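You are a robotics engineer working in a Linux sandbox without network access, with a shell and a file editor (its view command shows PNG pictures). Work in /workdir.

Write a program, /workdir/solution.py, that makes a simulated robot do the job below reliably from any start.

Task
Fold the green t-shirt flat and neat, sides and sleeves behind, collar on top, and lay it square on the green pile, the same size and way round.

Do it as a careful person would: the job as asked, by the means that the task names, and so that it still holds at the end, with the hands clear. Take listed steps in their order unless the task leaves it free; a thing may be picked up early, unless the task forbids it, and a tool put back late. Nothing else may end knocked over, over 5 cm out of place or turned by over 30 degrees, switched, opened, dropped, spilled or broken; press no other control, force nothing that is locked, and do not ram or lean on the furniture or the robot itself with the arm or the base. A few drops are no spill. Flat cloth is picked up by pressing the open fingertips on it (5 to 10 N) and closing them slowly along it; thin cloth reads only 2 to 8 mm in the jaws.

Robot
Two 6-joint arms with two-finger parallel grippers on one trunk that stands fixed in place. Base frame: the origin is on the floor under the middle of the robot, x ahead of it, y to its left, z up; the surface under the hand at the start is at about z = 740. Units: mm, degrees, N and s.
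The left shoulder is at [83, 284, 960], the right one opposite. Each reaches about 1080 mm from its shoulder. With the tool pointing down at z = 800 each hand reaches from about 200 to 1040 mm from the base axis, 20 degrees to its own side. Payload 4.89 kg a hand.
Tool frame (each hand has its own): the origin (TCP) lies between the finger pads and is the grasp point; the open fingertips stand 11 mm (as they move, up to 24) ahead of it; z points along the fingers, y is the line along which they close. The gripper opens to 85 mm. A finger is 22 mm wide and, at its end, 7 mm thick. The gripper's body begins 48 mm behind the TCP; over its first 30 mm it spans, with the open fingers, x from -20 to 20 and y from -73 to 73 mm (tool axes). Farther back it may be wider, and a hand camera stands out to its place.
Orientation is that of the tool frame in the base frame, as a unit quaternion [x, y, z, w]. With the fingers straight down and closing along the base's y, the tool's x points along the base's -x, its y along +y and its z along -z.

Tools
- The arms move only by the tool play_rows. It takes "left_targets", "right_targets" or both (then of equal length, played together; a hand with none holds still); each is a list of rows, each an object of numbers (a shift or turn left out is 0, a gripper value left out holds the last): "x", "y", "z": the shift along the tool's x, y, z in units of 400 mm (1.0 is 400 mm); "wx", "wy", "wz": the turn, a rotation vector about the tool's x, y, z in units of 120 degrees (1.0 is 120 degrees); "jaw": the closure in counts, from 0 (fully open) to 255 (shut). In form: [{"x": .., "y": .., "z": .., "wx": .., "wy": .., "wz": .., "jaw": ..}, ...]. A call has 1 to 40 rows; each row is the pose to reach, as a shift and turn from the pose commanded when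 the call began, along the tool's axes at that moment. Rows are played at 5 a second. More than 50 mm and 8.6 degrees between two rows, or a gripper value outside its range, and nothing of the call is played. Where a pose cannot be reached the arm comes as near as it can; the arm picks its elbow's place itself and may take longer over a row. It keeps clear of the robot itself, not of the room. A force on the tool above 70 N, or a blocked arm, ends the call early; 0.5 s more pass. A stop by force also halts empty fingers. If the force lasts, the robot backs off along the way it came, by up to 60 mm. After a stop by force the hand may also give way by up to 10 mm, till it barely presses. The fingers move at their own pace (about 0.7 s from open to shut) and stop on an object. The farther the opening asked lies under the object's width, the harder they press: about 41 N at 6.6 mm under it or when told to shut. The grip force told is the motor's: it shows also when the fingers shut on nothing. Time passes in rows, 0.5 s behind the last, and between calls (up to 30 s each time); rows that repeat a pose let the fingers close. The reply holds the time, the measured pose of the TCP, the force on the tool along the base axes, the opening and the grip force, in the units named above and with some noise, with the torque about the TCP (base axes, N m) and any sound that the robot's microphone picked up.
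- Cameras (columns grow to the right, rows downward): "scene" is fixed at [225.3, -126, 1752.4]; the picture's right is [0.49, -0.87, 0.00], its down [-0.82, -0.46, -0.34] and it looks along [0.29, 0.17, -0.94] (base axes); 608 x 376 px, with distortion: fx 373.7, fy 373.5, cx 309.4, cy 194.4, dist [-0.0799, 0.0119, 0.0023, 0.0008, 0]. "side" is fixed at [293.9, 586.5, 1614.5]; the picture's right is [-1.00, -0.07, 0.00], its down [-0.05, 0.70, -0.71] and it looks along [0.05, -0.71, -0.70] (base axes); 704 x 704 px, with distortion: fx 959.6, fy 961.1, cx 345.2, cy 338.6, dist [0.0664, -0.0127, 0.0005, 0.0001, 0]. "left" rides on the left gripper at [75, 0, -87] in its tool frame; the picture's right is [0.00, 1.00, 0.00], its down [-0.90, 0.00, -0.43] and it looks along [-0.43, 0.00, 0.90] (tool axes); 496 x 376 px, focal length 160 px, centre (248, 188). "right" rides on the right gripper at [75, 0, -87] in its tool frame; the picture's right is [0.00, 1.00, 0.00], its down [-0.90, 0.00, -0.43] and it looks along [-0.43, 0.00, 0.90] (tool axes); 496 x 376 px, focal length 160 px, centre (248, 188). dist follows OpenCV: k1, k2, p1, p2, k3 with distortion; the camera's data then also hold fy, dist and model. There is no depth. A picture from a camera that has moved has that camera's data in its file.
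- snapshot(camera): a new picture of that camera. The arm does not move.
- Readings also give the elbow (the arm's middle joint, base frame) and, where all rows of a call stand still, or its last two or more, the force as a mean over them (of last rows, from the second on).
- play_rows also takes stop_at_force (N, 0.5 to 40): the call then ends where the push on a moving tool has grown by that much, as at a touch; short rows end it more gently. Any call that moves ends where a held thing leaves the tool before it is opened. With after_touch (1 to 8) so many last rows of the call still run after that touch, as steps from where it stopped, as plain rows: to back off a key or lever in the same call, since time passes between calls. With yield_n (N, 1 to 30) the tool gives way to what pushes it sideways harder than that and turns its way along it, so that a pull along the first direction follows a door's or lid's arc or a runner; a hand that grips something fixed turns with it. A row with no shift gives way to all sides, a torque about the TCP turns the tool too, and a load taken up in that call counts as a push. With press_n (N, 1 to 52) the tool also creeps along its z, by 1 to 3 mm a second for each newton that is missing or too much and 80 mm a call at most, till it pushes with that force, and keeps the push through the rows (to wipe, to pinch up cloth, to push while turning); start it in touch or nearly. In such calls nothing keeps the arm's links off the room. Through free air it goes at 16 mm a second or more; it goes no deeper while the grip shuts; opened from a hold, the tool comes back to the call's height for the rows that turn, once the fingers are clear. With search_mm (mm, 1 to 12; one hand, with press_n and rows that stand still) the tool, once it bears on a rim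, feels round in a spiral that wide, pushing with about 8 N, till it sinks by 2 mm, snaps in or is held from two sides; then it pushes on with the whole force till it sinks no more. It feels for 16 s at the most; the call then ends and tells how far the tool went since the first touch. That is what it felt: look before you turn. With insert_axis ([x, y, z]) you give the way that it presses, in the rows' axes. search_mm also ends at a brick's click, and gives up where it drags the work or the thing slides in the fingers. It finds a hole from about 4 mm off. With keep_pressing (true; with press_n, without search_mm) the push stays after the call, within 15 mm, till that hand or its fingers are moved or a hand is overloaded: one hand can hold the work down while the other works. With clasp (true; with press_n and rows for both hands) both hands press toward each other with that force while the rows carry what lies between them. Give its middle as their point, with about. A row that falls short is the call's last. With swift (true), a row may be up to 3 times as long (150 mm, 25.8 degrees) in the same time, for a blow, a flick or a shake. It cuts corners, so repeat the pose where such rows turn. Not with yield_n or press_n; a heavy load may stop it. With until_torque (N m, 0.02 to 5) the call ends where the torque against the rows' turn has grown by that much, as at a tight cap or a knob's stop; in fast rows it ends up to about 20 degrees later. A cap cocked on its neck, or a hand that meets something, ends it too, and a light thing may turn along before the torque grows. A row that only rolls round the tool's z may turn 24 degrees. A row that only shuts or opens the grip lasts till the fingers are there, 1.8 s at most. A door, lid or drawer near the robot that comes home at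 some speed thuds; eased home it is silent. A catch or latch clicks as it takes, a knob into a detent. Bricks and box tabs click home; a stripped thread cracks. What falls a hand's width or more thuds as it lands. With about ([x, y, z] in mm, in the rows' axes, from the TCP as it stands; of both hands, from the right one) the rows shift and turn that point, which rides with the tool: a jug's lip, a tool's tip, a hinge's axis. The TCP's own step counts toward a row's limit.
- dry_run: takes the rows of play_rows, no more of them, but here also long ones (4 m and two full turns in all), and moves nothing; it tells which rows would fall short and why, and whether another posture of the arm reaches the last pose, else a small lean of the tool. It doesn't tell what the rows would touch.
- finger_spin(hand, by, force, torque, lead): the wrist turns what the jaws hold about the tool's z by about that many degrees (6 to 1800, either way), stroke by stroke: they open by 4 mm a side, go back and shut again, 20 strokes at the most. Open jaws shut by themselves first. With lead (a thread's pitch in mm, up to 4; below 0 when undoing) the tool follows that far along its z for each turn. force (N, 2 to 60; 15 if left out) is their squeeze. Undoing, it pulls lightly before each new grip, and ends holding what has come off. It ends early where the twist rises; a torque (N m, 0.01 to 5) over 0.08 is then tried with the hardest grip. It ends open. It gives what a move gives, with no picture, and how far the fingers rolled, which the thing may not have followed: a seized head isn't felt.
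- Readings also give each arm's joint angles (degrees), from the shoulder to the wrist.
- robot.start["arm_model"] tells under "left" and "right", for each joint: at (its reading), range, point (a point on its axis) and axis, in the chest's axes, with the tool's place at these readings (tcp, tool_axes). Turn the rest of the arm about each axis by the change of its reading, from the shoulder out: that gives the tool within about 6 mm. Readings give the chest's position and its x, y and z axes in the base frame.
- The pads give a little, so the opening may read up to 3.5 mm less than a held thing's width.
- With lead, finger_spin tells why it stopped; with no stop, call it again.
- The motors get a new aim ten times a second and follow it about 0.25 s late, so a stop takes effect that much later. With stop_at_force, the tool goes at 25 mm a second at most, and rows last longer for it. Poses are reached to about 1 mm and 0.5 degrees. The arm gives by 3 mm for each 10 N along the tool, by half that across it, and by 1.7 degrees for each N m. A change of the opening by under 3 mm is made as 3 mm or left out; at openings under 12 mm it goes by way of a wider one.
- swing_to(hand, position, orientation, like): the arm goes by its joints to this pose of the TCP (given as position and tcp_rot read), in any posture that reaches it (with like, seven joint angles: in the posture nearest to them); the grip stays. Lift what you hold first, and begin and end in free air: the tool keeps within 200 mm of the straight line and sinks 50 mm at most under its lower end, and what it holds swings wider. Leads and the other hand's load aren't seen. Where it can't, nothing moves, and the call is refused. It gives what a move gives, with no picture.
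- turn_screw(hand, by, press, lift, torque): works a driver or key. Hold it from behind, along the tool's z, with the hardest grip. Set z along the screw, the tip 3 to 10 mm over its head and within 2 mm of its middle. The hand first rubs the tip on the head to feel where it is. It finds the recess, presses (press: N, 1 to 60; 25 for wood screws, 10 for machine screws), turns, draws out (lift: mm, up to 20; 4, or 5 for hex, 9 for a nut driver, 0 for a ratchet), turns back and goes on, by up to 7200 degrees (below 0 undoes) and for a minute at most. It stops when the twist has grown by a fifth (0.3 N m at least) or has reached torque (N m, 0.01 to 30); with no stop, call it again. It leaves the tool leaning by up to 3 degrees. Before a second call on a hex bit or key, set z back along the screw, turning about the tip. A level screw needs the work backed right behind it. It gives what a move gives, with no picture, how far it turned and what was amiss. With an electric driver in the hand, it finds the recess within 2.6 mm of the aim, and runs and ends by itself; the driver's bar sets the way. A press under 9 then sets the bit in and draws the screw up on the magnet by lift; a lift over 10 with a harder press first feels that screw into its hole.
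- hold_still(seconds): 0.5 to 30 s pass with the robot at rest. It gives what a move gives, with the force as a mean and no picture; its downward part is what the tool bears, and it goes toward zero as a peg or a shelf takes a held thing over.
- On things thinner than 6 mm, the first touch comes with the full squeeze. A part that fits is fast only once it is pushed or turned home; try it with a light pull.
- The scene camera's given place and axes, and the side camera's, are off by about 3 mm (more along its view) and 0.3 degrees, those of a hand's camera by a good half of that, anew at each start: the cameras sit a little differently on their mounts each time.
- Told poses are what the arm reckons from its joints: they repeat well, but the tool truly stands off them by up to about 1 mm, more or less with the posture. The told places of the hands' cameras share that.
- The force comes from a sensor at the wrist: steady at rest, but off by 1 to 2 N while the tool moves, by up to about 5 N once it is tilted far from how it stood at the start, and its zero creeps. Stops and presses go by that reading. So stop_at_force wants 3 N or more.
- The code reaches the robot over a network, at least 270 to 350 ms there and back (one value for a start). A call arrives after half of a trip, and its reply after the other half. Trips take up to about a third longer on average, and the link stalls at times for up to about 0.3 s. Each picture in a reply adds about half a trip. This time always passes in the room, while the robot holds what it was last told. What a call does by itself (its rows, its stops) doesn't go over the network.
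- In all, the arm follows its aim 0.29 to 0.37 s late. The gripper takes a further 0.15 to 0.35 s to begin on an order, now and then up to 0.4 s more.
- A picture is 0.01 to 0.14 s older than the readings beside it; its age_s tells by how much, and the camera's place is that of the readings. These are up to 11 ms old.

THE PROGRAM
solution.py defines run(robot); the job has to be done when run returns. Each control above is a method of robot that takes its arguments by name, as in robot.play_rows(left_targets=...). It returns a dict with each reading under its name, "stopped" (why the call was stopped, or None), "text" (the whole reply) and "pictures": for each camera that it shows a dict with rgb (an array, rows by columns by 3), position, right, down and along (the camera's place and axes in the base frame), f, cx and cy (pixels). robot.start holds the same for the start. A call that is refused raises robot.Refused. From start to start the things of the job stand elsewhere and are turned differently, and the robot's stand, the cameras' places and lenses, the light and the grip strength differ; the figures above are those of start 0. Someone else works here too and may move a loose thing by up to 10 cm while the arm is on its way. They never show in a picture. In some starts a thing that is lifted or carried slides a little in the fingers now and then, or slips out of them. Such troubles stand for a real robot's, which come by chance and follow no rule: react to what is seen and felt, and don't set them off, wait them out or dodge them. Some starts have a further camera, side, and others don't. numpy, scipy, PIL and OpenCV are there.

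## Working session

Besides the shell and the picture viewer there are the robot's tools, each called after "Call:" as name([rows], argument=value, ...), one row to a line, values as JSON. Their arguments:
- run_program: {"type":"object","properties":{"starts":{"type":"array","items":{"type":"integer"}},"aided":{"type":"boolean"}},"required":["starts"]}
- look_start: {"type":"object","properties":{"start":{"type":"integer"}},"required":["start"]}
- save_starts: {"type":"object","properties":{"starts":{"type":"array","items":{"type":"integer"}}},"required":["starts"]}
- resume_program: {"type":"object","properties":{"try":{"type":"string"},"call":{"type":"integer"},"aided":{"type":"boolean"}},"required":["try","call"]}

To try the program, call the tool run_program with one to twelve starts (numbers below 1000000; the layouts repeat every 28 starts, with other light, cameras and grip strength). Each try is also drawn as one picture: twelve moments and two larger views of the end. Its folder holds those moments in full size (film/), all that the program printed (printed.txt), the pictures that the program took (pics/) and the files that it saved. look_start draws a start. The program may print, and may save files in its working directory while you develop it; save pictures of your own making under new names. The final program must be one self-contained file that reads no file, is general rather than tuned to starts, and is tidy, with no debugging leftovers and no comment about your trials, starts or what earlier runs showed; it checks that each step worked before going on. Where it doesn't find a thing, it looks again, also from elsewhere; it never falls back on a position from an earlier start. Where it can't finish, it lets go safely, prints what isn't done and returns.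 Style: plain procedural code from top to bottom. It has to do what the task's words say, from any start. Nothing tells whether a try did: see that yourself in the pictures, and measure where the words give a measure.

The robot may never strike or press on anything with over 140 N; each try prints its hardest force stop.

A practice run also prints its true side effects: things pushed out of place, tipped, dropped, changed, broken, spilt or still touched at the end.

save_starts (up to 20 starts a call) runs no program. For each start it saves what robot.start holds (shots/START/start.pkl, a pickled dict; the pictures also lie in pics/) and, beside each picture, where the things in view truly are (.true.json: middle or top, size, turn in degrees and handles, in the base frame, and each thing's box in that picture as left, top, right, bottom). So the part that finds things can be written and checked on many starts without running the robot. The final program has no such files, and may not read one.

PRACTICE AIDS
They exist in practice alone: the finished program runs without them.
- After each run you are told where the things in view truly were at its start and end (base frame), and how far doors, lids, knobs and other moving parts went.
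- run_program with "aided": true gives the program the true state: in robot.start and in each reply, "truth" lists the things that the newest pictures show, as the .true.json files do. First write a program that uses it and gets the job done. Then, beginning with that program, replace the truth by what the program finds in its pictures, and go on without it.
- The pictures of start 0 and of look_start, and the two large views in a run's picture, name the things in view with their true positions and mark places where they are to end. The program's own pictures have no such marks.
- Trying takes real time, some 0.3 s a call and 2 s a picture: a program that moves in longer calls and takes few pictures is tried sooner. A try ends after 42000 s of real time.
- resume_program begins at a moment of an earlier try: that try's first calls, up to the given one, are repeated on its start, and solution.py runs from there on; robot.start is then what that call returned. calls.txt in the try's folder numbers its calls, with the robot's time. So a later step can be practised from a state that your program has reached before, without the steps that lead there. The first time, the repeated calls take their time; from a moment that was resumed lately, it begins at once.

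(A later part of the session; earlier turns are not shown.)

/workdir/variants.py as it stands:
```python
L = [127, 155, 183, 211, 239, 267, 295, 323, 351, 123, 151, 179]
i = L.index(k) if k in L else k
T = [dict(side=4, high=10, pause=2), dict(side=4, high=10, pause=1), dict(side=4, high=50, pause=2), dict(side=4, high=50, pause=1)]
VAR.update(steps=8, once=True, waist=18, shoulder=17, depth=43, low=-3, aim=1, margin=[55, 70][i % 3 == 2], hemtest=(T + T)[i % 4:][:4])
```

```bash
cd /workdir; sed -n 800,1173p core.py; cat dev.py
```

```text
    body = hem and fit_body(points, (hem[0] + hem[1]) / 2, left_of(unit(hem[1] - hem[0])))
    if not body or body["width"] < 0.92 * HEM or body["length"] < 0.96 * LENGTH:
        return None
    sides = np.array([side_profile(points, body, way) for way in (1, -1)]) - body["width"] / 2
    square = abs((hem[1] - hem[0]) @ body["ahead"]) < 45 and abs(sides[:, :4]).max() < 24
    u, v = in_frame(points, body["origin"], body["ahead"])
    shoulders = v[u > 0.85 * body["length"]]       # these are narrow where a sleeve is tucked under
    return body if square and min(shoulders.max(), -shoulders.min()) > 0.44 * HEM else None


def measure_packet(points, ahead):
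    """The frame (the fold's middle and the way to the collar) of a shirt that is folded to fit the pile, or None."""
    ahead, pile = -facing(points, -ahead), state["pile"]
    u, v = in_frame(points, 0, ahead)
    fits = abs(np.ptp(u) - 10 - pile["length"]) < 22 and abs(np.ptp(v) + 18 - pile["width"]) < 25
    if not fits or area(points) < 0.8 * np.ptp(u) * np.ptp(v):
        return None
    across = v[u < u.min() + 50]
    return dict(origin=ahead * np.median(u[u < u.min() + 15]) + left_of(ahead) * (across.max() + across.min()) / 2,
                ahead=ahead, width=np.ptp(across))


def corner_grip(mask, direction, inset=14):
    """The point of a mask that lies farthest in a direction and that far inside."""
    inside = GRID[cv2.distanceTransform(mask.astype(np.uint8), cv2.DIST_L2, 5) * PIXEL >= inset + 1].astype(float)
    return inside[np.argmax(inside @ direction)]


# ---------------------------------------------------------------- spreading

def work_place():
    """Where the middle of the hem lies for folding: in reach of both arms, left of the pile. The collar points to the left."""
    near = state["table"]["near"]
    x = max(np.clip(near + 300, 555, 700), near + np.clip(790 - near, 210, 240))
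    reach = np.sqrt(max(1030 ** 2 - (x + 100) ** 2, 0))
    return xy(x, max(pile_corners()[:, 1].max() + VAR['margin'], -180, 420 - reach))


def hang_and_lay(view, grips, closing, lift, lays, spans, holding=(), inward=None):
    """Lift two points of the shirt, pull the cloth between them taut, and lay it down.

    lift and each of lays are lists of (middle of the hands, height, direction from the right hand to the left); the first
    of lays that the arms can follow is taken. spans has the width when lifted and the one expected. Inward is given when
    the hands take an edge, not tips. Returns whether the shirt was laid down, or None where the arms can't do it.
    """
    slant, best = 0 if inward is None else 90, None
    for lay in lays:
        ways = {}
        for hand in HANDS:
            offset = slant + 180 * round((closing[hand] - lift[0][2] - slant) / 180)
            ways[hand] = [(grips[hand], closing[hand])]
            for keys, span in zip((lift, lay), spans):
                ways[hand] += [(at(middle + SIDE[hand] * toward(line) * span / 2, z), line + offset) for middle, z, line in keys]
        poses, room = plan(ways, holding)
        if best is None or room > best[0]:
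            best = room, poses, lay
        if room > 8:
            break
    room, poses, lay = best
    if room < -45 and not holding:
        return None
    if not (poses and pinch({hand: poses[hand] for hand in HANDS if hand not in holding}, view, inward)
            and carry(poses, 1, 1 + len(lift), 60)):
        set_down()
        return False
    outward = at(toward(lift[-1][2]), 0)
    move({hand: [shifted(state["pose"][hand], SIDE[hand] * outward * (spans[1] - spans[0] + 90) / 2)] for hand in HANDS}, 10, stop_at_force=3)
    more = (norm(fingertips("left") - fingertips("right")) - 12 - spans[1]) / 2
    poses = {hand: [[raised(hand, shifted(pose, SIDE[hand] * more * at(toward(key[2]), 0)), 0) for pose in leg]
                    for leg, key in zip(poses[hand][-len(lay):], lay)] for hand in HANDS}
    pause = 0 if inward is None else VAR['pause']
    if not (all(map(holds, HANDS)) and (not pause or carry(poses, 0, pause, 44))):
        set_down()
        return False
    return lay_down(poses, pause, 44)


def lay_by_tips(grips, closing, holding=()):
    """Lay the shirt down from two tips, away from the robot. Returns the places of the tips, or None."""
    near = state["table"]["near"]
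    y = min(work_place()[1] + 260, state["table"]["left"] - 280)
    start = max(near + 15, 370)
    end = min(start + 460, 975)
    middle = (grips["left"] + grips["right"])[:2] / 2
    line = 90 + wrap(bearing(grips["left"] - grips["right"]) - 90)
    span = min(norm(grips["left"] - grips["right"]) + 40, 470)
    lift = [(xy(start + 60, y), TABLE + 450, 90)]
    if not holding:
        lift.insert(0, ((middle + lift[0][0]) / 2, TABLE + 300, (line + 90) / 2))
    lay = [(xy(start, y), TABLE + 440, 90), (xy(start + 110, y), TABLE + 340, 90),
           (xy(end - 8, y), TABLE + 22, 90), (xy(end, y), TABLE + 22, 90)]
    laid = hang_and_lay(None, grips, closing, lift, [lay], (span, 540), holding)
    return [fingertips(hand)[:2] for hand in HANDS] if laid else None


def draw_out(points):
    """Hang the shirt from a tip on its left, trail it over the table, and take the trailing tip with the other hand."""
    grip, inward = tip_grip(points, np.argmax(points @ toward(140 if lies_open(points) else 90)))
    inward = wrap(inward + 90) - 90
    x, y = max(state["table"]["near"] + 200, 520), max(work_place()[1], -200)
    poses, _ = plan({"left": [(at(grip, TABLE + 3), inward), (at(grip, TABLE + 300), inward), (at((x, y + 40), TABLE + 660), -90),
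                              (at((x, y + 200), TABLE + 530), -90), (at((x, y + 440), TABLE + 300), -90)]})
    travel({"right": rest_pose("right")})
    if not (pinch(poses) and carry(poses, 1, 3, 70) and carry(poses, 3)):
        set_down()
        return None
    travel({"right": viewpoint("right", at((x, y + 150), TABLE), 360, -90)})
    mask = shirt_in(overhead([look("right")]))
    if mask is None:               # it hangs from a fold, too short to trail: laid back, its lowest tip is the next one taken
        travel({"right": rest_pose("right")})
        back = [(at((x, y + aside), TABLE + z), -90) for aside, z in ((460, 470), (410, 340), (170, 150), (40, 22), (25, 22))]
        lay_down(plan({"left": [(fingertips("left"), -90)] + back}, ["left"])[0], 1, 48)
        return None
    points = outline(mask)
    grip, inward = tip_grip(points, np.argmax(np.where(points[:, 1] < points[:, 1].min() + 110, points @ [0.9, -1], -np.inf)))
    return lay_by_tips({"left": fingertips("left"), "right": at(grip, TABLE + 3)}, {"left": -90, "right": inward}, ["left"])


def lay_by_apex(points, ends):
    """The shirt lies doubled along the line between the ends: take the tip farthest from it, and the far end."""
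    apex = np.argmax(abs((points - ends[0]) @ left_of(unit(ends[1] - ends[0]))))
    end = max(ends, key=lambda end: norm(end - points[apex]))
    far = np.argmax(np.where(norm(points - end) < 90, norm(points - points[apex]), 0))
    tips = dict(zip(HANDS, sorted((tip_grip(points, i) for i in (apex, far)), key=lambda tip: -tip[0][1])))
    return lay_by_tips({hand: at(tips[hand][0], TABLE + 3) for hand in HANDS}, {hand: tips[hand][1] for hand in HANDS})


def face_up(view):
    return ((view["flame"] | view["white"]) & view["shirt"]).sum() * PIXEL ** 2 > 600


def lay_by_hem(view, hem):
    """Lift the shirt by the corners of its hem and lay it across the table at the work place, face down where the arms can."""
    along = unit(hem[1] - hem[0])
    inward = left_of(along)
    corners = [corner_grip(view["shirt"] & (norm(GRID - corner) < 90), way * along - inward) + bite() * inward
               for corner, way in zip(hem, (-1, 1))]
    turn_over = face_up(view) if abs(along[0]) > 0.9 else along[1] < 0
    right, left = corners[::-1] if turn_over else corners
    line = 90 + wrap(bearing(left - right) - 90)
    place = work_place()
    limit = min(state["table"]["left"] - 20, np.sqrt(1010 ** 2 - (place[0] - 195) ** 2) - 340)
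    drag = np.clip(limit - place[1] - LENGTH, 15, 100)
    lift, lays = [((left + right) / 2 + 60 * inward, TABLE + 200, line)], []
    for skew in range(0, 31, 5):       # where the right hand can't reach as far as the left one, it stays behind
        top = place + xy(0, LENGTH + drag) + (HEM / 2 - 10) * (toward(-skew) - xy(1, 0)) - xy(VAR['side'] * skew, 0)
        lays.append([((lift[0][0] + top) / 2, TABLE + LENGTH + 30 + VAR['high'], (line + skew) / 2), (top, TABLE + LENGTH + VAR['high'], skew),
                     (xy((top[0] + place[0]) / 2, top[1] - 110), TABLE + 400, skew), (xy(place[0], top[1] - 300), TABLE + 250, skew / 2),
                     (place + xy(0, 40 + drag), TABLE + 100, 0), (place + xy(0, 18 + drag / 3), TABLE + 25, 0),
                     (place + xy(0, 18), TABLE + 12, 0), (place + xy(0, 3), TABLE + 12, 0)])
    return hang_and_lay(view, {"left": at(left, TABLE + 2), "right": at(right, TABLE + 2)}, dict.fromkeys(HANDS, bearing(inward)),
                        lift, lays, (norm(left - right), HEM - 20), inward=inward)


def open_out(view, steps, ends):
    """Take the next step toward a spread shirt, and add its name to the steps so far.

    Ends are the two tips by which the shirt was last laid down, if it was. Returns the new ones, or None.
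    """
    points = view["outline"]
    hem = find_hem(points)
    if hem and steps[-1:] == ["hem"] and norm(hem[1] - hem[0]) < 0.88 * HEM:
        hem = None                 # a corner is tucked in, and another grip on it would keep it so
    if hem and steps[-3:] != ["hem"] * 3 and lay_by_hem(view, hem) is not None:
        steps.append("hem")
        return None
    if ends and steps[-3:] != ["apex"] * 3:
        steps.append("apex")
        return lay_by_apex(points, ends) or ends
    steps.append("tip")
    return draw_out(points)


def ready_to_fold(view):
    """The frame of the shirt if it lies flat and face down at the work place, else None."""
    body = measure_body(view["outline"])
    in_place = body and norm(body["origin"] - work_place()) < 75 and abs(bearing(body["ahead"]) - 90) < 15
    return body if in_place and not face_up(view) else None


# ---------------------------------------------------------------- folding

def fold(view, corners, inward, reaches, land):
    """Pinch an edge at its corners and lay it over inward, about a crease that lies that far from each corner."""
    ways = {}
    for hand, corner in corners.items():
        grip, reach = corner + bite() * inward, max(reaches[hand] - bite(), 15)
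        ways[hand] = [(at(grip + inward * reach * (1 - np.cos(a)), TABLE + 2 + 0.8 * reach * np.sin(a) + land * a / np.pi), bearing(inward))
                      for a in np.radians(np.arange(0, 181, 30))]
        ways[hand].append((ways[hand][-1][0] + at(12 * inward, 0), bearing(inward)))
    poses, _ = plan(ways)
    if len(corners) == 1:
        travel({hand: rest_pose(hand) for hand in HANDS})
    if poses and pinch(poses, view, inward):
        lay_down(poses, 1, 35)


def crease(u):
    """How far from the middle line the sides are folded, at that distance from the hem.

    A flap rolls open a little when the shirt is carried, so the crease lies inside the pile's edge, most of all at the hem.
    """
    return state["pile"]["width"] / 2 - VAR['waist'] + (VAR['waist'] - VAR['shoulder']) * u / (0.92 * LENGTH)


def fold_side(view, body, way, hands):
    """Fold one side onto the back: the left hand takes the sleeve, the right one the corner of the hem."""
    origin, ahead, out = body["origin"], body["ahead"], way * left_of(body["ahead"])
    cloth, upper = view["shirt"] & on_table(30), (GRID - origin) @ ahead > LENGTH / 2
    corners = {"left": corner_grip(cloth & upper, out + 0.35 * ahead), "right": corner_grip(cloth & ~upper, out - ahead)}
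    low, high = origin + out * (crease(0) + VAR['low'] * way), origin + ahead * LENGTH + out * (crease(LENGTH) + 7 * way)  # the upper flap draws tighter
    inward = -way * left_of(unit(high - low))
    fold(view, {hand: corners[hand] for hand in hands}, inward, {hand: (low - corners[hand]) @ inward for hand in hands}, 14)


def fold_sides(view, body):
    """Fold both sides onto the back, and again what still lies beyond a crease. Returns the new view and frame, or None."""
    for folds_left in range(5, -1, -1):
        beyond = {way: side_profile(view["outline"], body, way) - crease(STATIONS) for way in (-1, 1)}
        print('    beyond', *beyond.values())
        if min(np.median(part[4:]) for part in beyond.values()) < -20:
            break
        unfolded = [way for way in beyond if beyond[way].max() > 20]
        if not unfolded:
            return view, body
        if folds_left:
            halves = dict(zip(("right", "left"), np.split(beyond[unfolded[0]], [4])))
            fold_side(view, body, unfolded[0], [hand for hand in HANDS if halves[hand].max() > 20])
            view = find_shirt(body["origin"] + body["ahead"] * LENGTH / 2, 350, TABLE + 8)
            body = view and fit_body(view["outline"], body["origin"], body["ahead"], body["width"])
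            if not body:
                break
    return None


def fold_hem(view, body):
    """Fold the lower half onto the back of the upper one. Returns a view of the folded shirt and its frame, or None."""
    for _ in range(3):
        ahead = rectangle(view["outline"], body["ahead"])["ahead"]
        corners = {hand: corner_grip(view["shirt"], -SIDE[hand] * left_of(ahead) - ahead) for hand in HANDS}
        middle = body["origin"] + ahead * (body["length"] / 2 - 7)
        fold(view, corners, ahead, {hand: (middle - corners[hand]) @ ahead for hand in HANDS}, 28)
        view = find_shirt(middle + ahead * LENGTH / 4, 280, TABLE + 12)
        packet = view and measure_packet(view["outline"], ahead)
        if packet:
            return view, packet
        body = view and fit_body(view["outline"], body["origin"], ahead)
        if not body:
            break
    return None


# ---------------------------------------------------------------- stacking

def carry_to_pile(view, packet):
    """Lift the folded shirt by its fold and lay it on the pile, collar first, which turns it face up. Returns whether it got there."""
    pile, ahead = state["pile"], packet["ahead"]
    depth = VAR['depth'] - 7 + bite()              # deep enough to hold the flaps as well
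    middle, half = packet["origin"] + depth * ahead, min(packet["width"] / 2 - 19, 78)
    hang, top, line, goal = pile["length"] + 30 - depth, pile["top"], bearing(ahead) - 90, bearing(pile["ahead"]) + 90
    final = pile["centre"] - pile["ahead"] * (pile["length"] / 2 - depth + 2) + 2 * left_of(pile["ahead"])
    for sooner in range(0, 61, 15):    # where the pile is hard to reach, the collar is set down short of its place
        keys = [(middle + 60 * ahead, TABLE + 130, line), (middle + 150 * ahead, top + hang + 25, line)]
        keys += [(final + toward(goal - 90 + VAR['aim']) * out, top + z, goal) for out, z in (
            (hang - 12 - sooner, hang + 25), (hang - 20 - sooner, hang - 15), (0.52 * hang, 0.62 * hang), (35, 60), (0, 20), (2 - depth, 20))]
        poses, room = plan({hand: [(at(middle + way * half * toward(line), TABLE + 4), line + 90)]
                            + [(at(c + way * (half + 3) * toward(a), z), a + 90) for c, z, a in keys] for hand, way in SIDE.items()})
        if room > -8:
            break
    if not (poses and pinch(poses, view, ahead, depth + 22, 9)):
        return False
    if not carry(poses, 1, 4, 45):
        set_down()
        return False
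    lay_down(poses, 4, 30)
    return True


def fold_and_stack(view, body):
    """Fold the spread shirt and lay it on the pile. Returns whether it got there."""
    strip = fold_sides(view, body)
    view, packet = strip and fold_hem(*strip) or (None, None)
    for _ in range(3):
        if not packet:
            break
        follow_pile()
        if carry_to_pile(view, packet):
            return True
        view = find_shirt(packet["origin"] + packet["ahead"] * LENGTH / 4, 280, TABLE + 12)
        packet = view and not face_up(view) and measure_packet(view["outline"], packet["ahead"])
    return False


def inspect_pile():
    """Whether the shirt lies on the pile, and whether it lies there square, face up and the same way round."""
    pile = state["pile"]
    pictures = look_at_pile(pile["centre"])
    view = overhead(pictures[1:], pile["top"] + 12)
    parts = blobs(view["cloth"], 3, 25000)
    if not parts:
        return False, False
    part = min(parts, key=lambda part: norm(GRID[part].mean(0) - pile["centre"]))
    mark = logo(view, part)
    there = top_height(pictures, pile["flame"]) > pile["top"] + 4
    if not (there and mark):
        return there, False
    points, size = outline(part), xy(pile["length"], pile["width"])
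    offsets = np.array(in_frame(points, pile["centre"], pile["ahead"]))
    low, high = offsets.min(1), offsets.max(1)
    collar = in_frame(collar_tips(points, *mark).mean(0), pile["centre"], pile["ahead"])
    within = (np.maximum(high, -low) < size / 2 + 28).all() and (high - low < size + [37, 30]).all()
    centred = abs(collar[1] - (low[1] + high[1]) / 2) < 25 and norm(mark[0] - pile["flame"]) < 40
    print('    inspect', low, high, size, collar, mark[0] - pile['flame'], mark[1] @ pile['ahead'])
    return True, bool(within and centred and mark[1] @ pile["ahead"] > 0.9)


def take_back():
    """Lift the shirt off the pile by its chest and put it down at the work place."""
    pile = state["pile"]
    chest, closing, high = pile["centre"] + 30 * pile["ahead"], bearing(pile["ahead"]), pile["top"] + 430
    poses, _ = plan({"right": [(at(chest, pile["top"] + 16), closing), (at(chest, high), closing),
                               (at(work_place() + xy(-50, 170), high), closing)]})
    travel({"left": rest_pose("left")})
    if pinch(poses):
        carry(poses)
    set_down()


# ---------------------------------------------------------------- the job

def do_job():
    """Look at the shirt and take the step that it needs, until it lies on the pile. Returns what isn't done, or None."""
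    view = find_pile()
    if not view:
        return "the pile wasn't found, so the shirt is neither folded nor stacked"
    mask = shirt_in(view)
    centre = work_place() + xy(0, LENGTH / 2) if mask is None else GRID[mask].mean(0).astype(float)
    steps, ends = [], None
    for steps_left in range(VAR['steps'], -1, -1):
        view = find_shirt(centre)
        if not view:
            return "the shirt wasn't found, so it isn't folded and stacked"
        body = ready_to_fold(view)
        print('    steps', steps, body)
        if body:
            steps, ends = [], None
            if fold_and_stack(view, body):
                there, neat = inspect_pile()
                if neat:
                    return None
                if there and steps_left < 5:
                    return "the shirt is on the pile, but not neat and square"
                if there:
                    take_back()
            if VAR.get('once'): return 'once'
        elif steps_left:
            ends = open_out(view, steps, ends)
        follow_pile()
        centre = work_place() + xy(0, LENGTH / 2)
    return "the shirt could not be spread and folded, so it isn't on the pile"


def run(robot):
    state.update(robot=robot, reading=robot.start, camera={}, balance={}, doubt=False, misses=0)
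    state["pose"] = {hand: measured(hand) for hand in HANDS}
    try:
        for hand in HANDS:
            look(hand, robot.start["pictures"].get(hand))
        undone = do_job()
    except robot.Refused as refusal:
        undone = f"the shirt isn't folded and stacked, as the robot refused a move ({refusal})"
        set_down()
    travel({hand: rest_pose(hand) for hand in HANDS})
    print(f"Not done: {undone}." if undone else "The shirt lies folded on the pile.")

# ================================================================ dev hooks
import os as _os, sys as _sys, time as _time, pickle as _pickle, traceback as _tb
_run, _overhead, _plan = run, overhead, plan
_D = dict(n=0, v=0, t0=0, truth=None)
def _shirt():
    for t in _D['truth'] or []:
        if t['name'] == 'green t-shirt': return t
def _where():
    return '/'.join(f.name for f in _tb.extract_stack()[:-2] if f.name in globals() and f.name not in ('run', 'play', 'move', 'do_job', 'open_out', 'fold_and_stack') and not f.name.startswith('_'))
class _Log:
    def __init__(s, robot): s.robot = robot; s.start = robot.start; s.Refused = robot.Refused
    def __getattr__(s, name):
        def call(**kw):
            r = getattr(s.robot, name)(**kw); _D['n'] += 1
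            if r.get('truth'): _D['truth'] = r['truth']
            if 'time' in r:
                P = [arm(h, np.array(r[h + '_position']), Rotation.from_quat(r[h + '_tcp_rot'])) for h in HANDS]
                print(f"#{_D['n']} [{_time.time() - _D['t0']:.0f}s] {_where()} t={r['time']}", *[f"{h[0]} {r[h + '_position']} F{r[h + '_ft_force']} o{r[h + '_opening']}" for h in HANDS], 'gap %.0f' % gap(P[0][0], P[1][0])[0], flush=True)
                extra = [l for l in r['text'].split('\n') if l and not l.startswith(('left_', 'right_', 'time', 'chest', 'left joints', 'right joints'))]
                if extra: print('    !', extra, [r[h + '_tcp_rot'] for h in HANDS])
            return r
        return call
def overhead(pictures, z=TABLE + 4):
    view = _overhead(pictures, z); w = _where()
    if 'still_there' in w: return view
    _D['v'] += 1; name = 'v%02d' % _D['v']; t = _shirt()
    print('    view', name, 'after call', _D['n'], w, *(['truth', t['own_corners'], 'neck', t['neck'], 'open', t['lies_open'], 'top', t['top_z']] if t else []))
    _pickle.dump(([{k: v for k, v in p.items() if k != 'whole'} for p in pictures], z, _D['truth'], {k: state.get(k) for k in ('table', 'pile', 'balance')}, w), open(name + '.pkl', 'wb'))
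    return view
def plan(ways, holding=()):
    poses, room = _plan(ways, holding)
    print('    plan room %.0f' % max(room, -999), *['\n      %s %s' % (h, [(int(arm(h, *q[-1])[1][0]), int(np.degrees(np.arccos(np.clip(-q[-1][1].apply(UP)[2], -1, 1)))), int(roll_of(h, q[-1]))) for q in w]) for h, w in (poses or {}).items()])
    return poses, room
_carry = carry
def carry(poses, start=1, end=None, step=48):
    r = _carry(poses, start, end, step)
    if end == 4:
        state['robot'].snapshot(camera='scene'); t = _shirt(); print('    hang', t and (t['own_corners'], t['corners'], t['neck']))
    return r
_fold_and_stack, _inspect_pile = fold_and_stack, inspect_pile
def fold_and_stack(view, body):
    _D['cycle'] = _D.get('cycle', 0) + 1
    if _D['cycle'] > 1: VAR.update(VAR.get('second', {}))
    print('CYCLE', _D['cycle'], VAR)
    return _fold_and_stack(view, body)
def inspect_pile():
    there, neat = _inspect_pile(); print('    verdict', there, neat)
    return there, neat and not (VAR.get('redo') and _D['cycle'] == 1)
_open_out, _lay_by_hem, _ready_to_fold = open_out, lay_by_hem, ready_to_fold
def open_out(view, steps, ends):
    if _D.get('hems', 0) < len(VAR.get('hemtest', [])) and steps[-2:] == ['hem'] * 2: steps.pop()
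    return _open_out(view, steps, ends)
def lay_by_hem(view, hem):
    n = _D['hems'] = _D.get('hems', 0) + 1; T = VAR.get('hemtest')
    if T: VAR.update(T[(n - 1) % len(T)]); print('HEMLAY', n, T[(n - 1) % len(T)])
    return _lay_by_hem(view, hem)
def ready_to_fold(view):
    body = _ready_to_fold(view); print('    ready', bool(body), 'flat', bool(measure_body(view['outline'])), 'up', face_up(view))
    return body if _D.get('hems', 0) >= len(VAR.get('hemtest', [])) else None
def run(robot):
    _sys.stdout = open('log.txt', 'w', buffering=1); _D['t0'] = _time.time(); _D['truth'] = robot.start.get('truth')
    np.set_printoptions(precision=2, suppress=True, legacy='1.25')
    k = int(_os.getcwd().split('start')[-1].split('_')[0]); exec(open('/workdir/variants.py').read(), dict(VAR=VAR, k=k)); print('VAR', VAR)
    print([t for t in _D['truth'] or [] if t['name'].startswith('folded')][:1])
    _run(_Log(robot))
```

```bash
cd /workdir; cat e25.py; cat e24.py; ls runs; ls runs/016* | head -30; python3 e25.py 014 015 016 2>&1 | tail -50
```

```text
# true footprint of the finished shirt from lies_open, calibrated on the packet
import glob,pickle,sys,re,numpy as np
from vw import *
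R=[];N=[]
T=lambda truth:[x for x in truth if x['name']=='green t-shirt'][0]
for f in sorted(sum([glob.glob(f'runs/{r}_start*/log.txt') for r in sys.argv[1:]],[])):
  d=f[:-8]; log=open(f).read()
  for n,part in enumerate(log.split('\nCYCLE ')[1:] or [log]):
    var=eval(part.split('\n')[0][2:]) if 'CYCLE' in log else eval(re.search(r'^VAR (.*)',log,re.M).group(1)); part=part.split('take_back')[0]
    W=[(f'{d}/{v}.pkl',w) for v,w in re.findall(r'view (v\d+) after call \d+ (\S+)',part)]
    pk=[f for f,w in W if w.startswith('fold_hem')]; ins=[f for f,w in W if w.startswith('inspect')]
    if not(pk and ins): continue
    view,truth,_,_=load(pk[-1]); pts=outline(shirt_in(view)); r=rectangle(pts,xy(0,1)); o0=T(truth)['lies_open']; A0=area(pts)
    view,truth,_,_=load(ins[0]); t=T(truth); pa=state['pile']['ahead']; c=state['pile']['centre']
    p2=outline(min(blobs(view['cloth'],3,25000),key=lambda p:norm(GRID[p].mean(0)-c))); r2=rectangle(p2,pa); u,v=in_frame(p2,c,pa)
    cu,cv=in_frame(np.array(t['corners'])[:,:2],c,pa); o=np.argsort(cu); hv=in_frame(np.array(t['own_corners'])[:2,:2],c,pa)[1]
    row=[var.get('waist',0),var.get('shoulder',0),var.get('depth',0),r['width'],r['length'],A0/1000,o0,t['lies_open'],area(p2)/1000,r2['width'],np.ptp(v),np.ptp(cv[o[:2]]),np.ptp(cv[o[2:]]),abs(hv[0]-hv[1])]
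    print('%-15s'%f'{d[5:]}.{n+1}','wa %2d sh %2d de %2d | pk W %3.0f L %3.0f A %4.1f open %.2f | fin open %.2f A %4.1f W %3.0f ptp %3.0f | fold %3.0f collar %3.0f hemgap %3.0f'%tuple(row),flush=True); R.append(row); N.append(d)
pickle.dump((N,R),open(f'/tmp/e25_{sys.argv[1]}.pkl','wb'))
# shape of the finished shirt
import glob,pickle,sys,re,numpy as np
from vw import *
R=[]
for f in sorted(sum([glob.glob(f'runs/{r}_start*/log.txt') for r in sys.argv[1:]],[])):
  d=f[:-8]; log=open(f).read()
  start=eval(re.search(r"^(\[\{'name': 'folded.*)$",log,re.M).group(1))[0]; c=np.array(start['centre'][:2]); pa=toward(start['yaw']+90)
  for n,v in enumerate(re.findall(r'view (v\d+) after call \d+ inspect',log)):
    view,truth,_,_=load(f'{d}/{v}.pkl'); t=[x for x in truth if x['name']=='green t-shirt'][0]
    pts=outline(min(blobs(view['cloth'],3,25000),key=lambda p:norm(GRID[p].mean(0)-c)))
    r=rectangle(pts,pa); u,v=in_frame(pts,r['centre'],r['ahead'])
    out=[u.max()-r['length']/2,v.max()-r['width']/2,-u.min()-r['length']/2,-v.min()-r['width']/2]
    cu,cv=in_frame(np.array(t['corners'])[:,:2],c,pa); o=np.argsort(cu)
    (_,(a,b),_)=cv2.minAreaRect(pts.astype(np.float32))
    row=[r['length'],r['width'],wrap(bearing(r['ahead'])-bearing(pa)),*out,area(pts)/(a*b),np.ptp(cv[o[:2]]),np.ptp(cv[o[2:]]),np.ptp(cv),t['top_z']-781,t['centre'][2]-781,t['lies_open']]
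    print('%-15s'%f'{d[5:]}.{n+1}','rect %3.0f x %3.0f turn %4.1f out F%3.0f L%3.0f B%3.0f R%3.0f fill %.2f | true W fold %3.0f collar %3.0f all %3.0f top %2.0f mid %2.0f open %.2f'%tuple(row)); R.append(row)
np.set_printoptions(precision=1,suppress=True,linewidth=200); print(np.mean(R,0)); print(np.std(R,0))
003_start4
004_start10
004_start11
004_start14
004_start4
004_start7
004_start9
005_start0
005_start1
005_start11
005_start15
005_start2
005_start23
005_start3
005_start4
005_start5
005_start6
005_start7
005_start8
006_start0
006_start1
006_start11
006_start15
006_start2
006_start23
006_start3
006_start4
006_start5
006_start7
006_start8
006_start9
007_start0
007_start1
007_start10
007_start11
007_start2
007_start3
007_start4
007_start5
007_start6
007_start7
007_start8
007_start9
008_start12
008_start13
008_start14
008_start15
008_start16
008_start17
008_start18
008_start19
008_start20
008_start21
008_start22
008_start23
009_start0
009_start1
009_start2
009_start3
010_start24
010_start25
010_start26
010_start27
010_start28
010_start29
010_start30
010_start31
010_start32
010_start33
010_start34
010_start35
011_start24
011_start25
011_start26
011_start27
011_start28
011_start29
011_start30
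011_start31
011_start32
011_start33
011_start34
011_start35
012_start36
012_start39
012_start41
012_start42
012_start43
012_start44
012_start45
012_start47
012_start48
012_start51
012_start59
012_start62
013_start37
013_start38
013_start40
013_start46
013_start49
013_start50
013_start52
013_start53
013_start54
013_start55
013_start58
013_start60
014_start56
014_start57
014_start61
014_start63
014_start64
014_start67
014_start68
014_start69
014_start70
014_start72
014_start76
014_start79
015_start102
015_start107
015_start109
015_start110
015_start111
015_start85
015_start87
015_start88
015_start90
015_start93
015_start97
015_start99
016_start123
016_start127
016_start151
016_start155
016_start179
016_start183
016_start211
016_start239
016_start267
016_start295
016_start323
016_start351
mock
runs/016_start123:
calls.txt
film
film.png
log.txt
pics
printed.txt
solution.py
v01.pkl
v02.pkl
v03.pkl
v04.pkl
v05.pkl
v06.pkl
v07.pkl
v08.pkl
v09.pkl
v10.pkl
v11.pkl
v12.pkl
v13.pkl
v14.pkl
v15.pkl
v16.pkl
v17.pkl
v18.pkl
v19.pkl
v20.pkl
v21.pkl
v22.pkl
014_start56.1   wa 17 sh 16 de 33 | pk W 189 L 235 A 43.1 open 0.25 | fin open 0.29 A 49.3 W 213 ptp 224 | fold 174 collar 195 hemgap 109
014_start56.2   wa 17 sh 16 de 41 | pk W 187 L 238 A 44.0 open 0.24 | fin open 0.26 A 45.4 W 200 ptp 205 | fold 175 collar 189 hemgap  98
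014_start57.1   wa 17 sh 16 de 41 | pk W 193 L 234 A 44.3 open 0.25 | fin open 0.28 A 48.3 W 214 ptp 224 | fold 177 collar 199 hemgap 108
014_start61.1   wa 17 sh 16 de 49 | pk W 192 L 228 A 43.1 open 0.25 | fin open 0.26 A 46.1 W 201 ptp 222 | fold 170 collar 197 hemgap 108
014_start63.1   wa 21 sh 19 de 33 | pk W 188 L 231 A 42.4 open 0.24 | fin open 0.28 A 48.9 W 209 ptp 230 | fold 167 collar 219 hemgap 131
014_start64.1   wa 21 sh 19 de 41 | pk W 175 L 235 A 40.4 open 0.23 | fin open 0.25 A 44.8 W 197 ptp 208 | fold 166 collar 186 hemgap  92
014_start67.1   wa 21 sh 19 de 49 | pk W 176 L 226 A 38.9 open 0.23 | fin open 0.26 A 45.6 W 197 ptp 218 | fold 159 collar 190 hemgap  72
014_start68.1   wa 17 sh 16 de 33 | pk W 199 L 234 A 45.0 open 0.26 | fin open 0.28 A 49.9 W 208 ptp 220 | fold 169 collar 205 hemgap 114
014_start69.1   wa 17 sh 16 de 41 | pk W 185 L 232 A 42.2 open 0.24 | fin open 0.27 A 46.5 W 200 ptp 210 | fold 175 collar 190 hemgap  99
014_start69.2   wa 17 sh 16 de 49 | pk W 174 L 229 A 40.0 open 0.22 | fin open 0.25 A 45.0 W 197 ptp 213 | fold 155 collar 166 hemgap 101
014_start70.1   wa 17 sh 16 de 49 | pk W 176 L 234 A 40.6 open 0.23 | fin open 0.27 A 46.5 W 206 ptp 221 | fold 172 collar 176 hemgap 117
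014_start72.1   wa 21 sh 19 de 33 | pk W 190 L 233 A 43.0 open 0.24 | fin open 0.30 A 52.9 W 234 ptp 261 | fold 174 collar 198 hemgap 177
014_start72.2   wa 21 sh 19 de 41 | pk W 179 L 236 A 41.0 open 0.24 | fin open 0.28 A 50.9 W 215 ptp 225 | fold 173 collar 204 hemgap 161
014_start76.1   wa 21 sh 19 de 41 | pk W 190 L 232 A 43.0 open 0.25 | fin open 0.26 A 45.4 W 201 ptp 216 | fold 170 collar 184 hemgap  91
014_start79.1   wa 21 sh 19 de 49 | pk W 181 L 235 A 41.2 open 0.23 | fin open 0.25 A 46.6 W 200 ptp 209 | fold 153 collar 151 hemgap 105
014_start79.2   wa 21 sh 19 de 33 | pk W 193 L 231 A 43.8 open 0.25 | fin open 0.27 A 49.2 W 207 ptp 214 | fold 169 collar 192 hemgap  98
015_start102.1  wa 18 sh 17 de 43 | pk W 188 L 232 A 42.7 open 0.25 | fin open 0.25 A 46.2 W 208 ptp 223 | fold 169 collar 208 hemgap 111
015_start107.1  wa 18 sh 17 de 43 | pk W 184 L 229 A 41.3 open 0.24 | fin open 0.26 A 45.6 W 202 ptp 221 | fold 155 collar 196 hemgap 118
015_start107.2  wa 18 sh 17 de 43 | pk W 182 L 229 A 41.6 open 0.24 | fin open 0.25 A 45.4 W 193 ptp 209 | fold 152 collar 187 hemgap 110
015_start109.1  wa 18 sh 17 de 43 | pk W 200 L 236 A 46.1 open 0.26 | fin open 0.30 A 51.0 W 221 ptp 236 | fold 192 collar 231 hemgap 143
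015_start109.2  wa 18 sh 17 de 43 | pk W 190 L 229 A 42.3 open 0.24 | fin open 0.27 A 48.0 W 203 ptp 213 | fold 176 collar 192 hemgap 101
015_start110.1  wa 18 sh 17 de 43 | pk W 195 L 233 A 44.5 open 0.26 | fin open 0.29 A 51.2 W 220 ptp 242 | fold 181 collar 240 hemgap 151
015_start110.2  wa 18 sh 17 de 43 | pk W 177 L 240 A 41.5 open 0.23 | fin open 0.26 A 45.6 W 202 ptp 219 | fold 174 collar 186 hemgap 107
015_start111.1  wa 18 sh 17 de 43 | pk W 180 L 234 A 41.9 open 0.23 | fin open 0.24 A 46.6 W 207 ptp 215 | fold 177 collar 171 hemgap 119
015_start111.2  wa 18 sh 17 de 43 | pk W 180 L 232 A 41.8 open 0.24 | fin open 0.27 A 48.3 W 207 ptp 222 | fold 173 collar 208 hemgap 130
015_start85.1   wa 18 sh 17 de 43 | pk W 182 L 227 A 41.6 open 0.24 | fin open 0.27 A 47.7 W 202 ptp 215 | fold 180 collar 198 hemgap 127
015_start85.2   wa 18 sh 17 de 43 | pk W 172 L 233 A 40.8 open 0.24 | fin open 0.28 A 49.7 W 218 ptp 235 | fold 183 collar 205 hemgap 164
015_start87.1   wa 18 sh 17 de 43 | pk W 193 L 238 A 44.3 open 0.25 | fin open 0.28 A 50.1 W 213 ptp 221 | fold 193 collar 168 hemgap 128
015_start87.2   wa 18 sh 17 de 43 | pk W 190 L 230 A 42.5 open 0.24 | fin open 0.28 A 48.2 W 211 ptp 228 | fold 186 collar 178 hemgap 108
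015_start88.1   wa 18 sh 17 de 43 | pk W 190 L 226 A 42.7 open 0.25 | fin open 0.27 A 48.1 W 198 ptp 209 | fold 183 collar 191 hemgap  57
015_start90.1   wa 18 sh 17 de 43 | pk W 191 L 232 A 43.4 open 0.25 | fin open 0.28 A 48.6 W 225 ptp 235 | fold 172 collar 210 hemgap 157
015_start90.2   wa 18 sh 17 de 43 | pk W 181 L 230 A 39.5 open 0.23 | fin open 0.28 A 49.1 W 228 ptp 244 | fold 162 collar 207 hemgap 160
015_start93.1   wa 18 sh 17 de 43 | pk W 174 L 238 A 40.9 open 0.23 | fin open 0.25 A 45.3 W 195 ptp 215 | fold 163 collar 203 hemgap 121
015_start93.2   wa 18 sh 17 de 43 | pk W 179 L 239 A 42.9 open 0.23 | fin open 0.26 A 45.2 W 196 ptp 212 | fold 153 collar 185 hemgap 101
015_start97.1   wa 18 sh 17 de 43 | pk W 183 L 229 A 41.2 open 0.23 | fin open 0.27 A 45.9 W 206 ptp 218 | fold 160 collar 184 hemgap 103
015_start97.2   wa 18 sh 17 de 43 | pk W 172 L 228 A 39.3 open 0.23 | fin open 0.25 A 44.4 W 192 ptp 197 | fold 157 collar 171 hemgap  82
016_start127.1  wa 18 sh 17 de 43 | pk W 176 L 239 A 41.6 open 0.23 | fin open 0.25 A 45.0 W 200 ptp 212 | fold 165 collar 193 hemgap 101
016_start151.1  wa 18 sh 17 de 43 | pk W 176 L 240 A 41.7 open 0.24 | fin open 0.26 A 46.2 W 204 ptp 222 | fold 159 collar 195 hemgap 118
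016_start155.1  wa 18 sh 17 de 43 | pk W 170 L 234 A 39.8 open 0.22 | fin open 0.25 A 45.2 W 196 ptp 203 | fold 161 collar 165 hemgap  88
016_start179.1  wa 18 sh 17 de 43 | pk W 180 L 230 A 41.0 open 0.23 | fin open 0.27 A 47.1 W 209 ptp 221 | fold 164 collar 222 hemgap 121
016_start183.1  wa 18 sh 17 de 43 | pk W 175 L 232 A 40.1 open 0.22 | fin open 0.25 A 44.1 W 194 ptp 202 | fold 165 collar 175 hemgap  80
016_start239.1  wa 18 sh 17 de 43 | pk W 181 L 231 A 41.6 open 0.24 | fin open 0.25 A 48.1 W 213 ptp 219 | fold 169 collar 188 hemgap 120
016_start267.1  wa 18 sh 17 de 43 | pk W 185 L 238 A 43.3 open 0.24 | fin open 0.25 A 46.0 W 203 ptp 212 | fold 180 collar 192 hemgap  96
016_start351.1  wa 18 sh 17 de 43 | pk W 191 L 227 A 42.3 open 0.24 | fin open 0.27 A 47.2 W 205 ptp 217 | fold 185 collar 186 hemgap 100
```

```bash
cd /workdir; cat e4.py; cat e11.py; cat ms.sh; cat ed.py; cat mock.py
```

```text
# pre-transfer packet and final pile pictures of a batch (every cycle), in their own frames
import glob,pickle,sys,re,numpy as np
from vw import *
run=sys.argv[1]; ks=sys.argv[2:]
tiles=[]
S=1.25
def grid(c,a,half=160):
    M=np.array([a,left_of(a)]); r=np.arange(half,-half,-1/S)
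    return np.stack(np.meshgrid(r,r,indexing='ij'),-1)@M+c
def tile(pics,c,a,z,txt,box=None):
    g=grid(c,a); pts=np.dstack([g,np.full(g.shape[:2],z)]).astype(np.float32); im=np.zeros(pts.shape,np.float32)
    for p in sorted(pics,key=lambda p:-norm(np.array(p['position'][:2])-c)):
        col,seen=sample(p,pts); col=col*state['balance'].get(p['name'],1); im[seen]=col[seen]
    im=np.clip(im*(150/np.percentile(im[...,1],60))*.8,0,255).astype(np.uint8)[...,::-1].copy()
    h=im.shape[0]//2
    if box: cv2.rectangle(im,(int(h-box[1]/2*S),int(h-box[0]/2*S)),(int(h+box[1]/2*S),int(h+box[0]/2*S)),(0,255,255))
    cv2.putText(im,txt,(4,14),0,.45,(255,255,255),1); return im
for k in ks:
  log=open(f'runs/{run}_start{k}/log.txt').read()
  for n,part in enumerate(log.split('\nCYCLE ')[1:]):
    var=eval(part.split('\n')[0][2:]); txt=' '.join(f'{kk[:2]}{v}' for kk,v in var.items() if kk not in('steps','once','second','redo'))
    W=[(f'runs/{run}_start{k}/{v}.pkl',w) for v,w in re.findall(r'view (v\d+) after call \d+ (\S+)',part)]
    pk=[f for f,w in W if w.startswith('fold_hem')]; ins=[f for f,w in W if w.startswith('inspect')]
    row=[]; print(k,n+1,txt,end=' | ')
    if pk:
        view,truth,where,pics=load(pk[-1]); pts=outline(shirt_in(view)); r=rectangle(pts,xy(0,1)); a=-facing(pts,xy(0,-1))
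        u,v=in_frame(pts,r['centre'],a); t=[x for x in truth or [] if x['name']=='green t-shirt']
        print('packet L %.0f W %.0f'%(r['length'],r['width']),'ptp %.0f %.0f'%(np.ptp(u),np.ptp(v)),'top',t and t[0]['top_z']-740,end=' | ')
        row.append(tile(pics,r['centre'],a,TABLE+14,f'{k}.{n+1} {txt}',(244,215)))
    else: row.append(np.zeros((400,400,3),np.uint8))
    pin=re.findall(r'carry_to_pile/pinch t=.*? o(\S+) r .*? o(\S+)',part); opens=pin and pin[-1]
    if ins:
        view,truth,where,pics=load(ins[-1])
        start=re.search(r"^(\[\{'name': 'folded.*)$",log,re.M)
        if start: start=eval(start.group(1))[0]; c=np.array(start['centre'][:2]); a=toward(start['yaw']+90)
        else: a=state['pile']['ahead']; c=state['pile']['centre']+3*a+3*left_of(a)
        M=np.array([a,left_of(a)]); s=[x for x in truth or [] if x['name']=='green t-shirt']
        L=lambda q:tuple(int(round(v)) for v in M@(np.array(q[:2])-c))
        pts=outline(min(blobs(view['cloth'],3,25000),key=lambda p:norm(GRID[p].mean(0)-c))); u,v=in_frame(pts,c,a)
        verdict=re.findall(r'verdict (.*)',part)
        im=tile(pics[-1:],c,a,795,f'top {s[0]["top_z"]-781 if s else 0:.0f} o{opens} {verdict}',(244,215))
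        print('u %d %d v %d %d'%(u.min(),u.max(),v.min(),v.max()),'W %d'%np.ptp(v),'o',opens,end=' ')
        for s in s:
            for q,col in [(x,(0,0,255)) for x in s['corners']]+[(x,(255,0,0)) for x in s['own_corners'][:2]]+[(s['neck'],(255,0,255))]:
                u,v=L(q); cv2.circle(im,(int(200-v*S),int(200-u*S)),3,col,-1)
            print('mid',L(s['centre']),'hem',[L(q) for q in s['own_corners'][:2]],'neck',L(s['neck']),'top',int(s['top_z']-781),end='')
        row.append(im)
    else: row.append(np.zeros((400,400,3),np.uint8))
    print(); tiles.append(np.hstack(row))
while len(tiles)%2: tiles.append(tiles[0]*0)
rows=[np.hstack(tiles[i:i+2]) for i in range(0,len(tiles),2)]
for n in range(0,len(rows),3): cv2.imwrite(f'pics/e4_{n//3}.png',np.vstack(rows[n:n+3]))
import re,sys,glob,numpy as np
for f in sorted(sum([glob.glob(f'runs/{r}_start*/log.txt') for r in sys.argv[1:]],[])):
    out=[];last=None;L=open(f).read().split('\n')
    for n,l in enumerate(L):
        if l.startswith('    steps'):
            st=eval(re.search(r'\[.*?\]',l).group(0)); out.append('| '+('READY' if 'origin' in l else ''))
        m=re.match(r'#\d+ \S+ (\S+) t=\S+ l (\[.*?\]) F.*? o(\S+) r (\[.*?\]) F.*? o(\S+)',l)
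        if m:
            w=m.group(1)
            if w.endswith('hang_and_lay') :
                a,b=np.array(eval(m.group(2))),np.array(eval(m.group(4)))
                out.append('%s %.0f(%s,%s)'%({'dr':'tip','la':w.split('/')[0][7:]}[w[:2]],np.linalg.norm(a-b),m.group(3),m.group(5)))
            if w=='draw_out/set_down/let_go': out.append('short')
            if w=='take_back/travel': out.append('\n      BACK')
        if 'plan room -999' in l: out.append('noplan')
    print(f[5:].split('/')[0],*out)
sh build.sh
echo "$@" | tr ' ' '\n' | OMP_NUM_THREADS=1 xargs -P2 -I{} sh -c 'python3 mock.py {} $(( {} % 2 )) 2>&1 | tail -5'
for k in "$@"; do python3 - $k <<'P'
import sys,re
k=sys.argv[1]; L=open(f'/tmp/m_start{k}/log.txt').read().split('\n'); out=[];pend=[]
for l in L:
    if 'plan room' in l: pend.append(l.split()[2])
    elif l.startswith('#') and pend: out.append(l.split()[2].split('/')[0][:9]+':'+','.join(pend)); pend=[]
g=min(int(l.split()[-1]) for l in L if l.startswith('#'))
print(k,*out,'| gap',g,re.findall(r't=(\S+)','\n'.join(l for l in L if l.startswith('#')))[-1],L[-2][:40])
P
done
class Ed:
    def __init__(me,f='core.py'): me.f=f; me.s=open(f).read()
    def rep(me,a,b):
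        assert me.s.count(a)==1,(me.s.count(a),a); me.s=me.s.replace(a,b)
    def cut(me,a,b,new):
        i=me.s.index(a); j=me.s.index(b,i) if b else len(me.s); me.s=me.s[:i]+new+me.s[j:]
    def save(me): open(me.f,'w').write(me.s)
"""Kinematic stand-in for the robot: catches programming errors before a slow run. The table shows recorded views."""
import pickle, sys, os, json, numpy as np, cv2
from scipy.spatial.transform import Rotation as Rot
sys.path.insert(0,'/workdir')
import solution as s
class Robot:
    class Refused(Exception): pass
    def __init__(me,k):
        me.start=pickle.load(open(f'/workdir/shots/{k}/start.pkl','rb'))
        f=[f for f in os.listdir(f'/workdir/shots/{k}/pics') if 'scene' in f and 'true' in f][0]
        me.truth=json.load(open(f'/workdir/shots/{k}/pics/'+f))['things']; me.start['truth']=me.truth
        me.pose={h:(np.array(me.start[h+'_position']),Rot.from_quat(me.start[h+'_tcp_rot'])) for h in ('left','right')}; me.t=0
        me.cam={}; me.open={'left':85.,'right':85.}; me.stage=0
        for h in me.pose:
            pic=me.start['pictures'][h]; p,R=me.pose[h]
            me.cam[h]={k:R.inv().apply(np.array(pic[k])-(p if k=='position' else 0)) for k in ('position','right','down','along')}
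        me.pile=[t for t in me.truth if t['name'].startswith('folded')][0]; me.heap=np.array(me.truth[0]['centre'][:2])
        import lay; lay.setup(k%28); t=lay.state['table']; me.near=(t['near']+8,t['left']-3)
    def world(me):
        im=np.zeros((660,1000,3),np.float32)+[120,118,115]; near,left=me.near; G=s.GRID
        im[(G[...,0]>near)&(G[...,0]<near+700)&(G[...,1]<left)&(G[...,1]>left-1400)]=s.WOOD; im=np.ascontiguousarray(im,np.float32)
        def poly(pts,o,a,c=(55,88,62)):
            u=s.toward(a); cv2.fillPoly(im,[(s.to_pixels(np.array([o+p[0]*u+p[1]*s.left_of(u) for p in pts]))*16).astype(np.int32)],c,shift=4)
        box=lambda a,b,w:[(a,-w),(b,-w),(b,w),(a,w)]
        def packet(o,a): poly(box(-110,110,100),o,a); poly([(-40,-25),(30,0),(-40,25)],o,a,(230,160,50)); poly(box(-70,-48,36),o,a,(220,220,215))
        packet(np.array(me.pile['centre'][:2]),me.pile['yaw']+90); me.flat=im.copy()
        im[:]=0
        half=[(0,172),(290,172),(290,215),(400,272),(445,175),(457,92),(475,55),(460,0)]; full=half+[(u,-v) for u,v in half[::-1]]
        st=me.stage
        if st==0: poly([(-90,0),(-60,-90),(20,-110),(100,-30),(60,60),(0,150),(-40,60)],me.heap,0)
        else:
            H=s.work_place()
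            if me.short: pass
            elif me.open['left']<10 and st==1: poly([(100,-60),(100,60),(500,40),(500,-40)],np.array([max(near+200,520),max(H[1],-200)]),90)
            elif st==1: poly([(0,-270),(0,270),(-20,270),(-330,-100)] if me.apex else box(-330,0,168),np.array([min(max(near+15,370)+460,975),H[1]+260]),0)
            elif st==2 and me.apex: poly(box(-330,0,168),np.array([min(max(near+15,370)+460,975),H[1]+260]),0)
            else:
                st-=me.apex
                if st==2: poly(full,H,90)
                if st==3: poly([(u,max(v,-86)) for u,v in full],H,90)
                if st==4: poly([(u,np.clip(v,-86,86)) for u,v in full],H,90)
                if st==5: poly([(max(u,232),np.clip(v,-86,86)) for u,v in full],H,90)
        return im
    apex=short=0
    def reply(me):
        r=dict(stopped=None,text='',time=round(me.t,1),pictures={})
        for h,(p,R) in me.pose.items():
            r[h+'_position']=np.round(p,1).tolist(); r[h+'_tcp_rot']=R.as_quat().tolist(); r[h+'_ft_force']=[0,0,0]; r[h+'_opening']=me.open[h]; r[h+'_ft_torque']=[0,0,0]
        return r
    def play_rows(me,left_targets=None,right_targets=None,swift=False,**kw):
        if left_targets and right_targets: assert len(left_targets)==len(right_targets)
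        for h,t in (('left',left_targets),('right',right_targets)):
            if not t: continue
            if kw.get('stop_at_force')==3: t=t[:max(1,len(t)//2)]
            assert 1<=len(t)<=40; p0,R0=me.pose[h]; p,R=p0,R0; n=len(t)
            for q in t:
                p1=p0+R0.apply(np.array([q.get(k,0) for k in 'xyz'])*400); R1=R0*Rot.from_rotvec(np.radians(np.array([q.get('w'+k,0) for k in 'xyz'])*120))
                m=3 if swift else 1
                assert np.linalg.norm(p1-p)<=50*m and np.degrees((R.inv()*R1).magnitude())<=8.6*m,(np.linalg.norm(p1-p),np.degrees((R.inv()*R1).magnitude()))
                assert 0<=q.get('jaw',0)<=255
                if 'jaw' in q:
                    if me.open[h]<10 and q['jaw']<255: assert {'let_go','lay_down'}&{f.name for f in __import__('traceback').extract_stack()[-4:]},'opened a holding hand'
                    if h=='left' and q['jaw']==255 and me.open[h]>10: me.stage+=1
                    if h=='right' and q['jaw']==255 and me.open[h]>10 and not left_targets and me.stage-me.apex==6: me.stage=0; me.short=1; me.heap=s.work_place()+[-50,170]
                    if h=='left' and me.short and me.stage==1 and q['jaw']<255 and me.open[h]<10: me.stage=me.short=0
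                    me.open[h]=3. if q['jaw']==255 else 30.
                p,R=p1,R1
            me.pose[h]=(p,R)
        me.t+=n*.2+.8; return me.reply()
    def hold_still(me,seconds): me.t+=seconds; return me.reply()
    def snapshot(me,camera):
        pic=dict(me.start['pictures'][camera])
        if camera in me.pose:
            p,R=me.pose[camera]
            for k,v in me.cam[camera].items(): pic[k]=(R.apply(v)+(p if k=='position' else 0)).tolist()
            H,W=pic['rgb'].shape[:2]; v,u=np.mgrid[0:H,0:W]; shirt=me.world()
            d=np.array(pic['along'])+((u-pic['cx'])/pic['f'])[...,None]*np.array(pic['right'])+((v-pic['cy'])/pic['f'])[...,None]*np.array(pic['down'])
            def at(im,z):
                P=np.array(pic['position'])+d*((z-pic['position'][2])/np.minimum(d[...,2],-1e-3))[...,None]; q=s.to_pixels(P[...,:2]).astype(np.float32)
                return cv2.remap(im,q[...,0],q[...,1],cv2.INTER_NEAREST)
            base=me.flat.copy(); pm=~((base==s.WOOD).all(-1)|(base[...,0]==120)); pile=base*pm[...,None]; base[pm]=s.WOOD
            out=at(base,740)
            for im,z in ((shirt,744),(pile.astype(np.float32),806 if me.stage-me.apex==6 and me.open['left']>10 else 781)):
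                o=at(im,z); out=np.where(o.sum(-1,keepdims=True)>0,o,out)
            pic['rgb']=cv2.GaussianBlur(out,(0,0),.6).astype(np.uint8)
        return dict(stopped=None,text='',pictures={camera:pic},truth=me.truth)
if __name__=='__main__':
    k=int(sys.argv[1]); os.makedirs(f'/tmp/m_start{k}',exist_ok=True); os.chdir(f'/tmp/m_start{k}')
    r=Robot(k); r.apex=int(sys.argv[2]) if len(sys.argv)>2 else 0; s.run(r)
```

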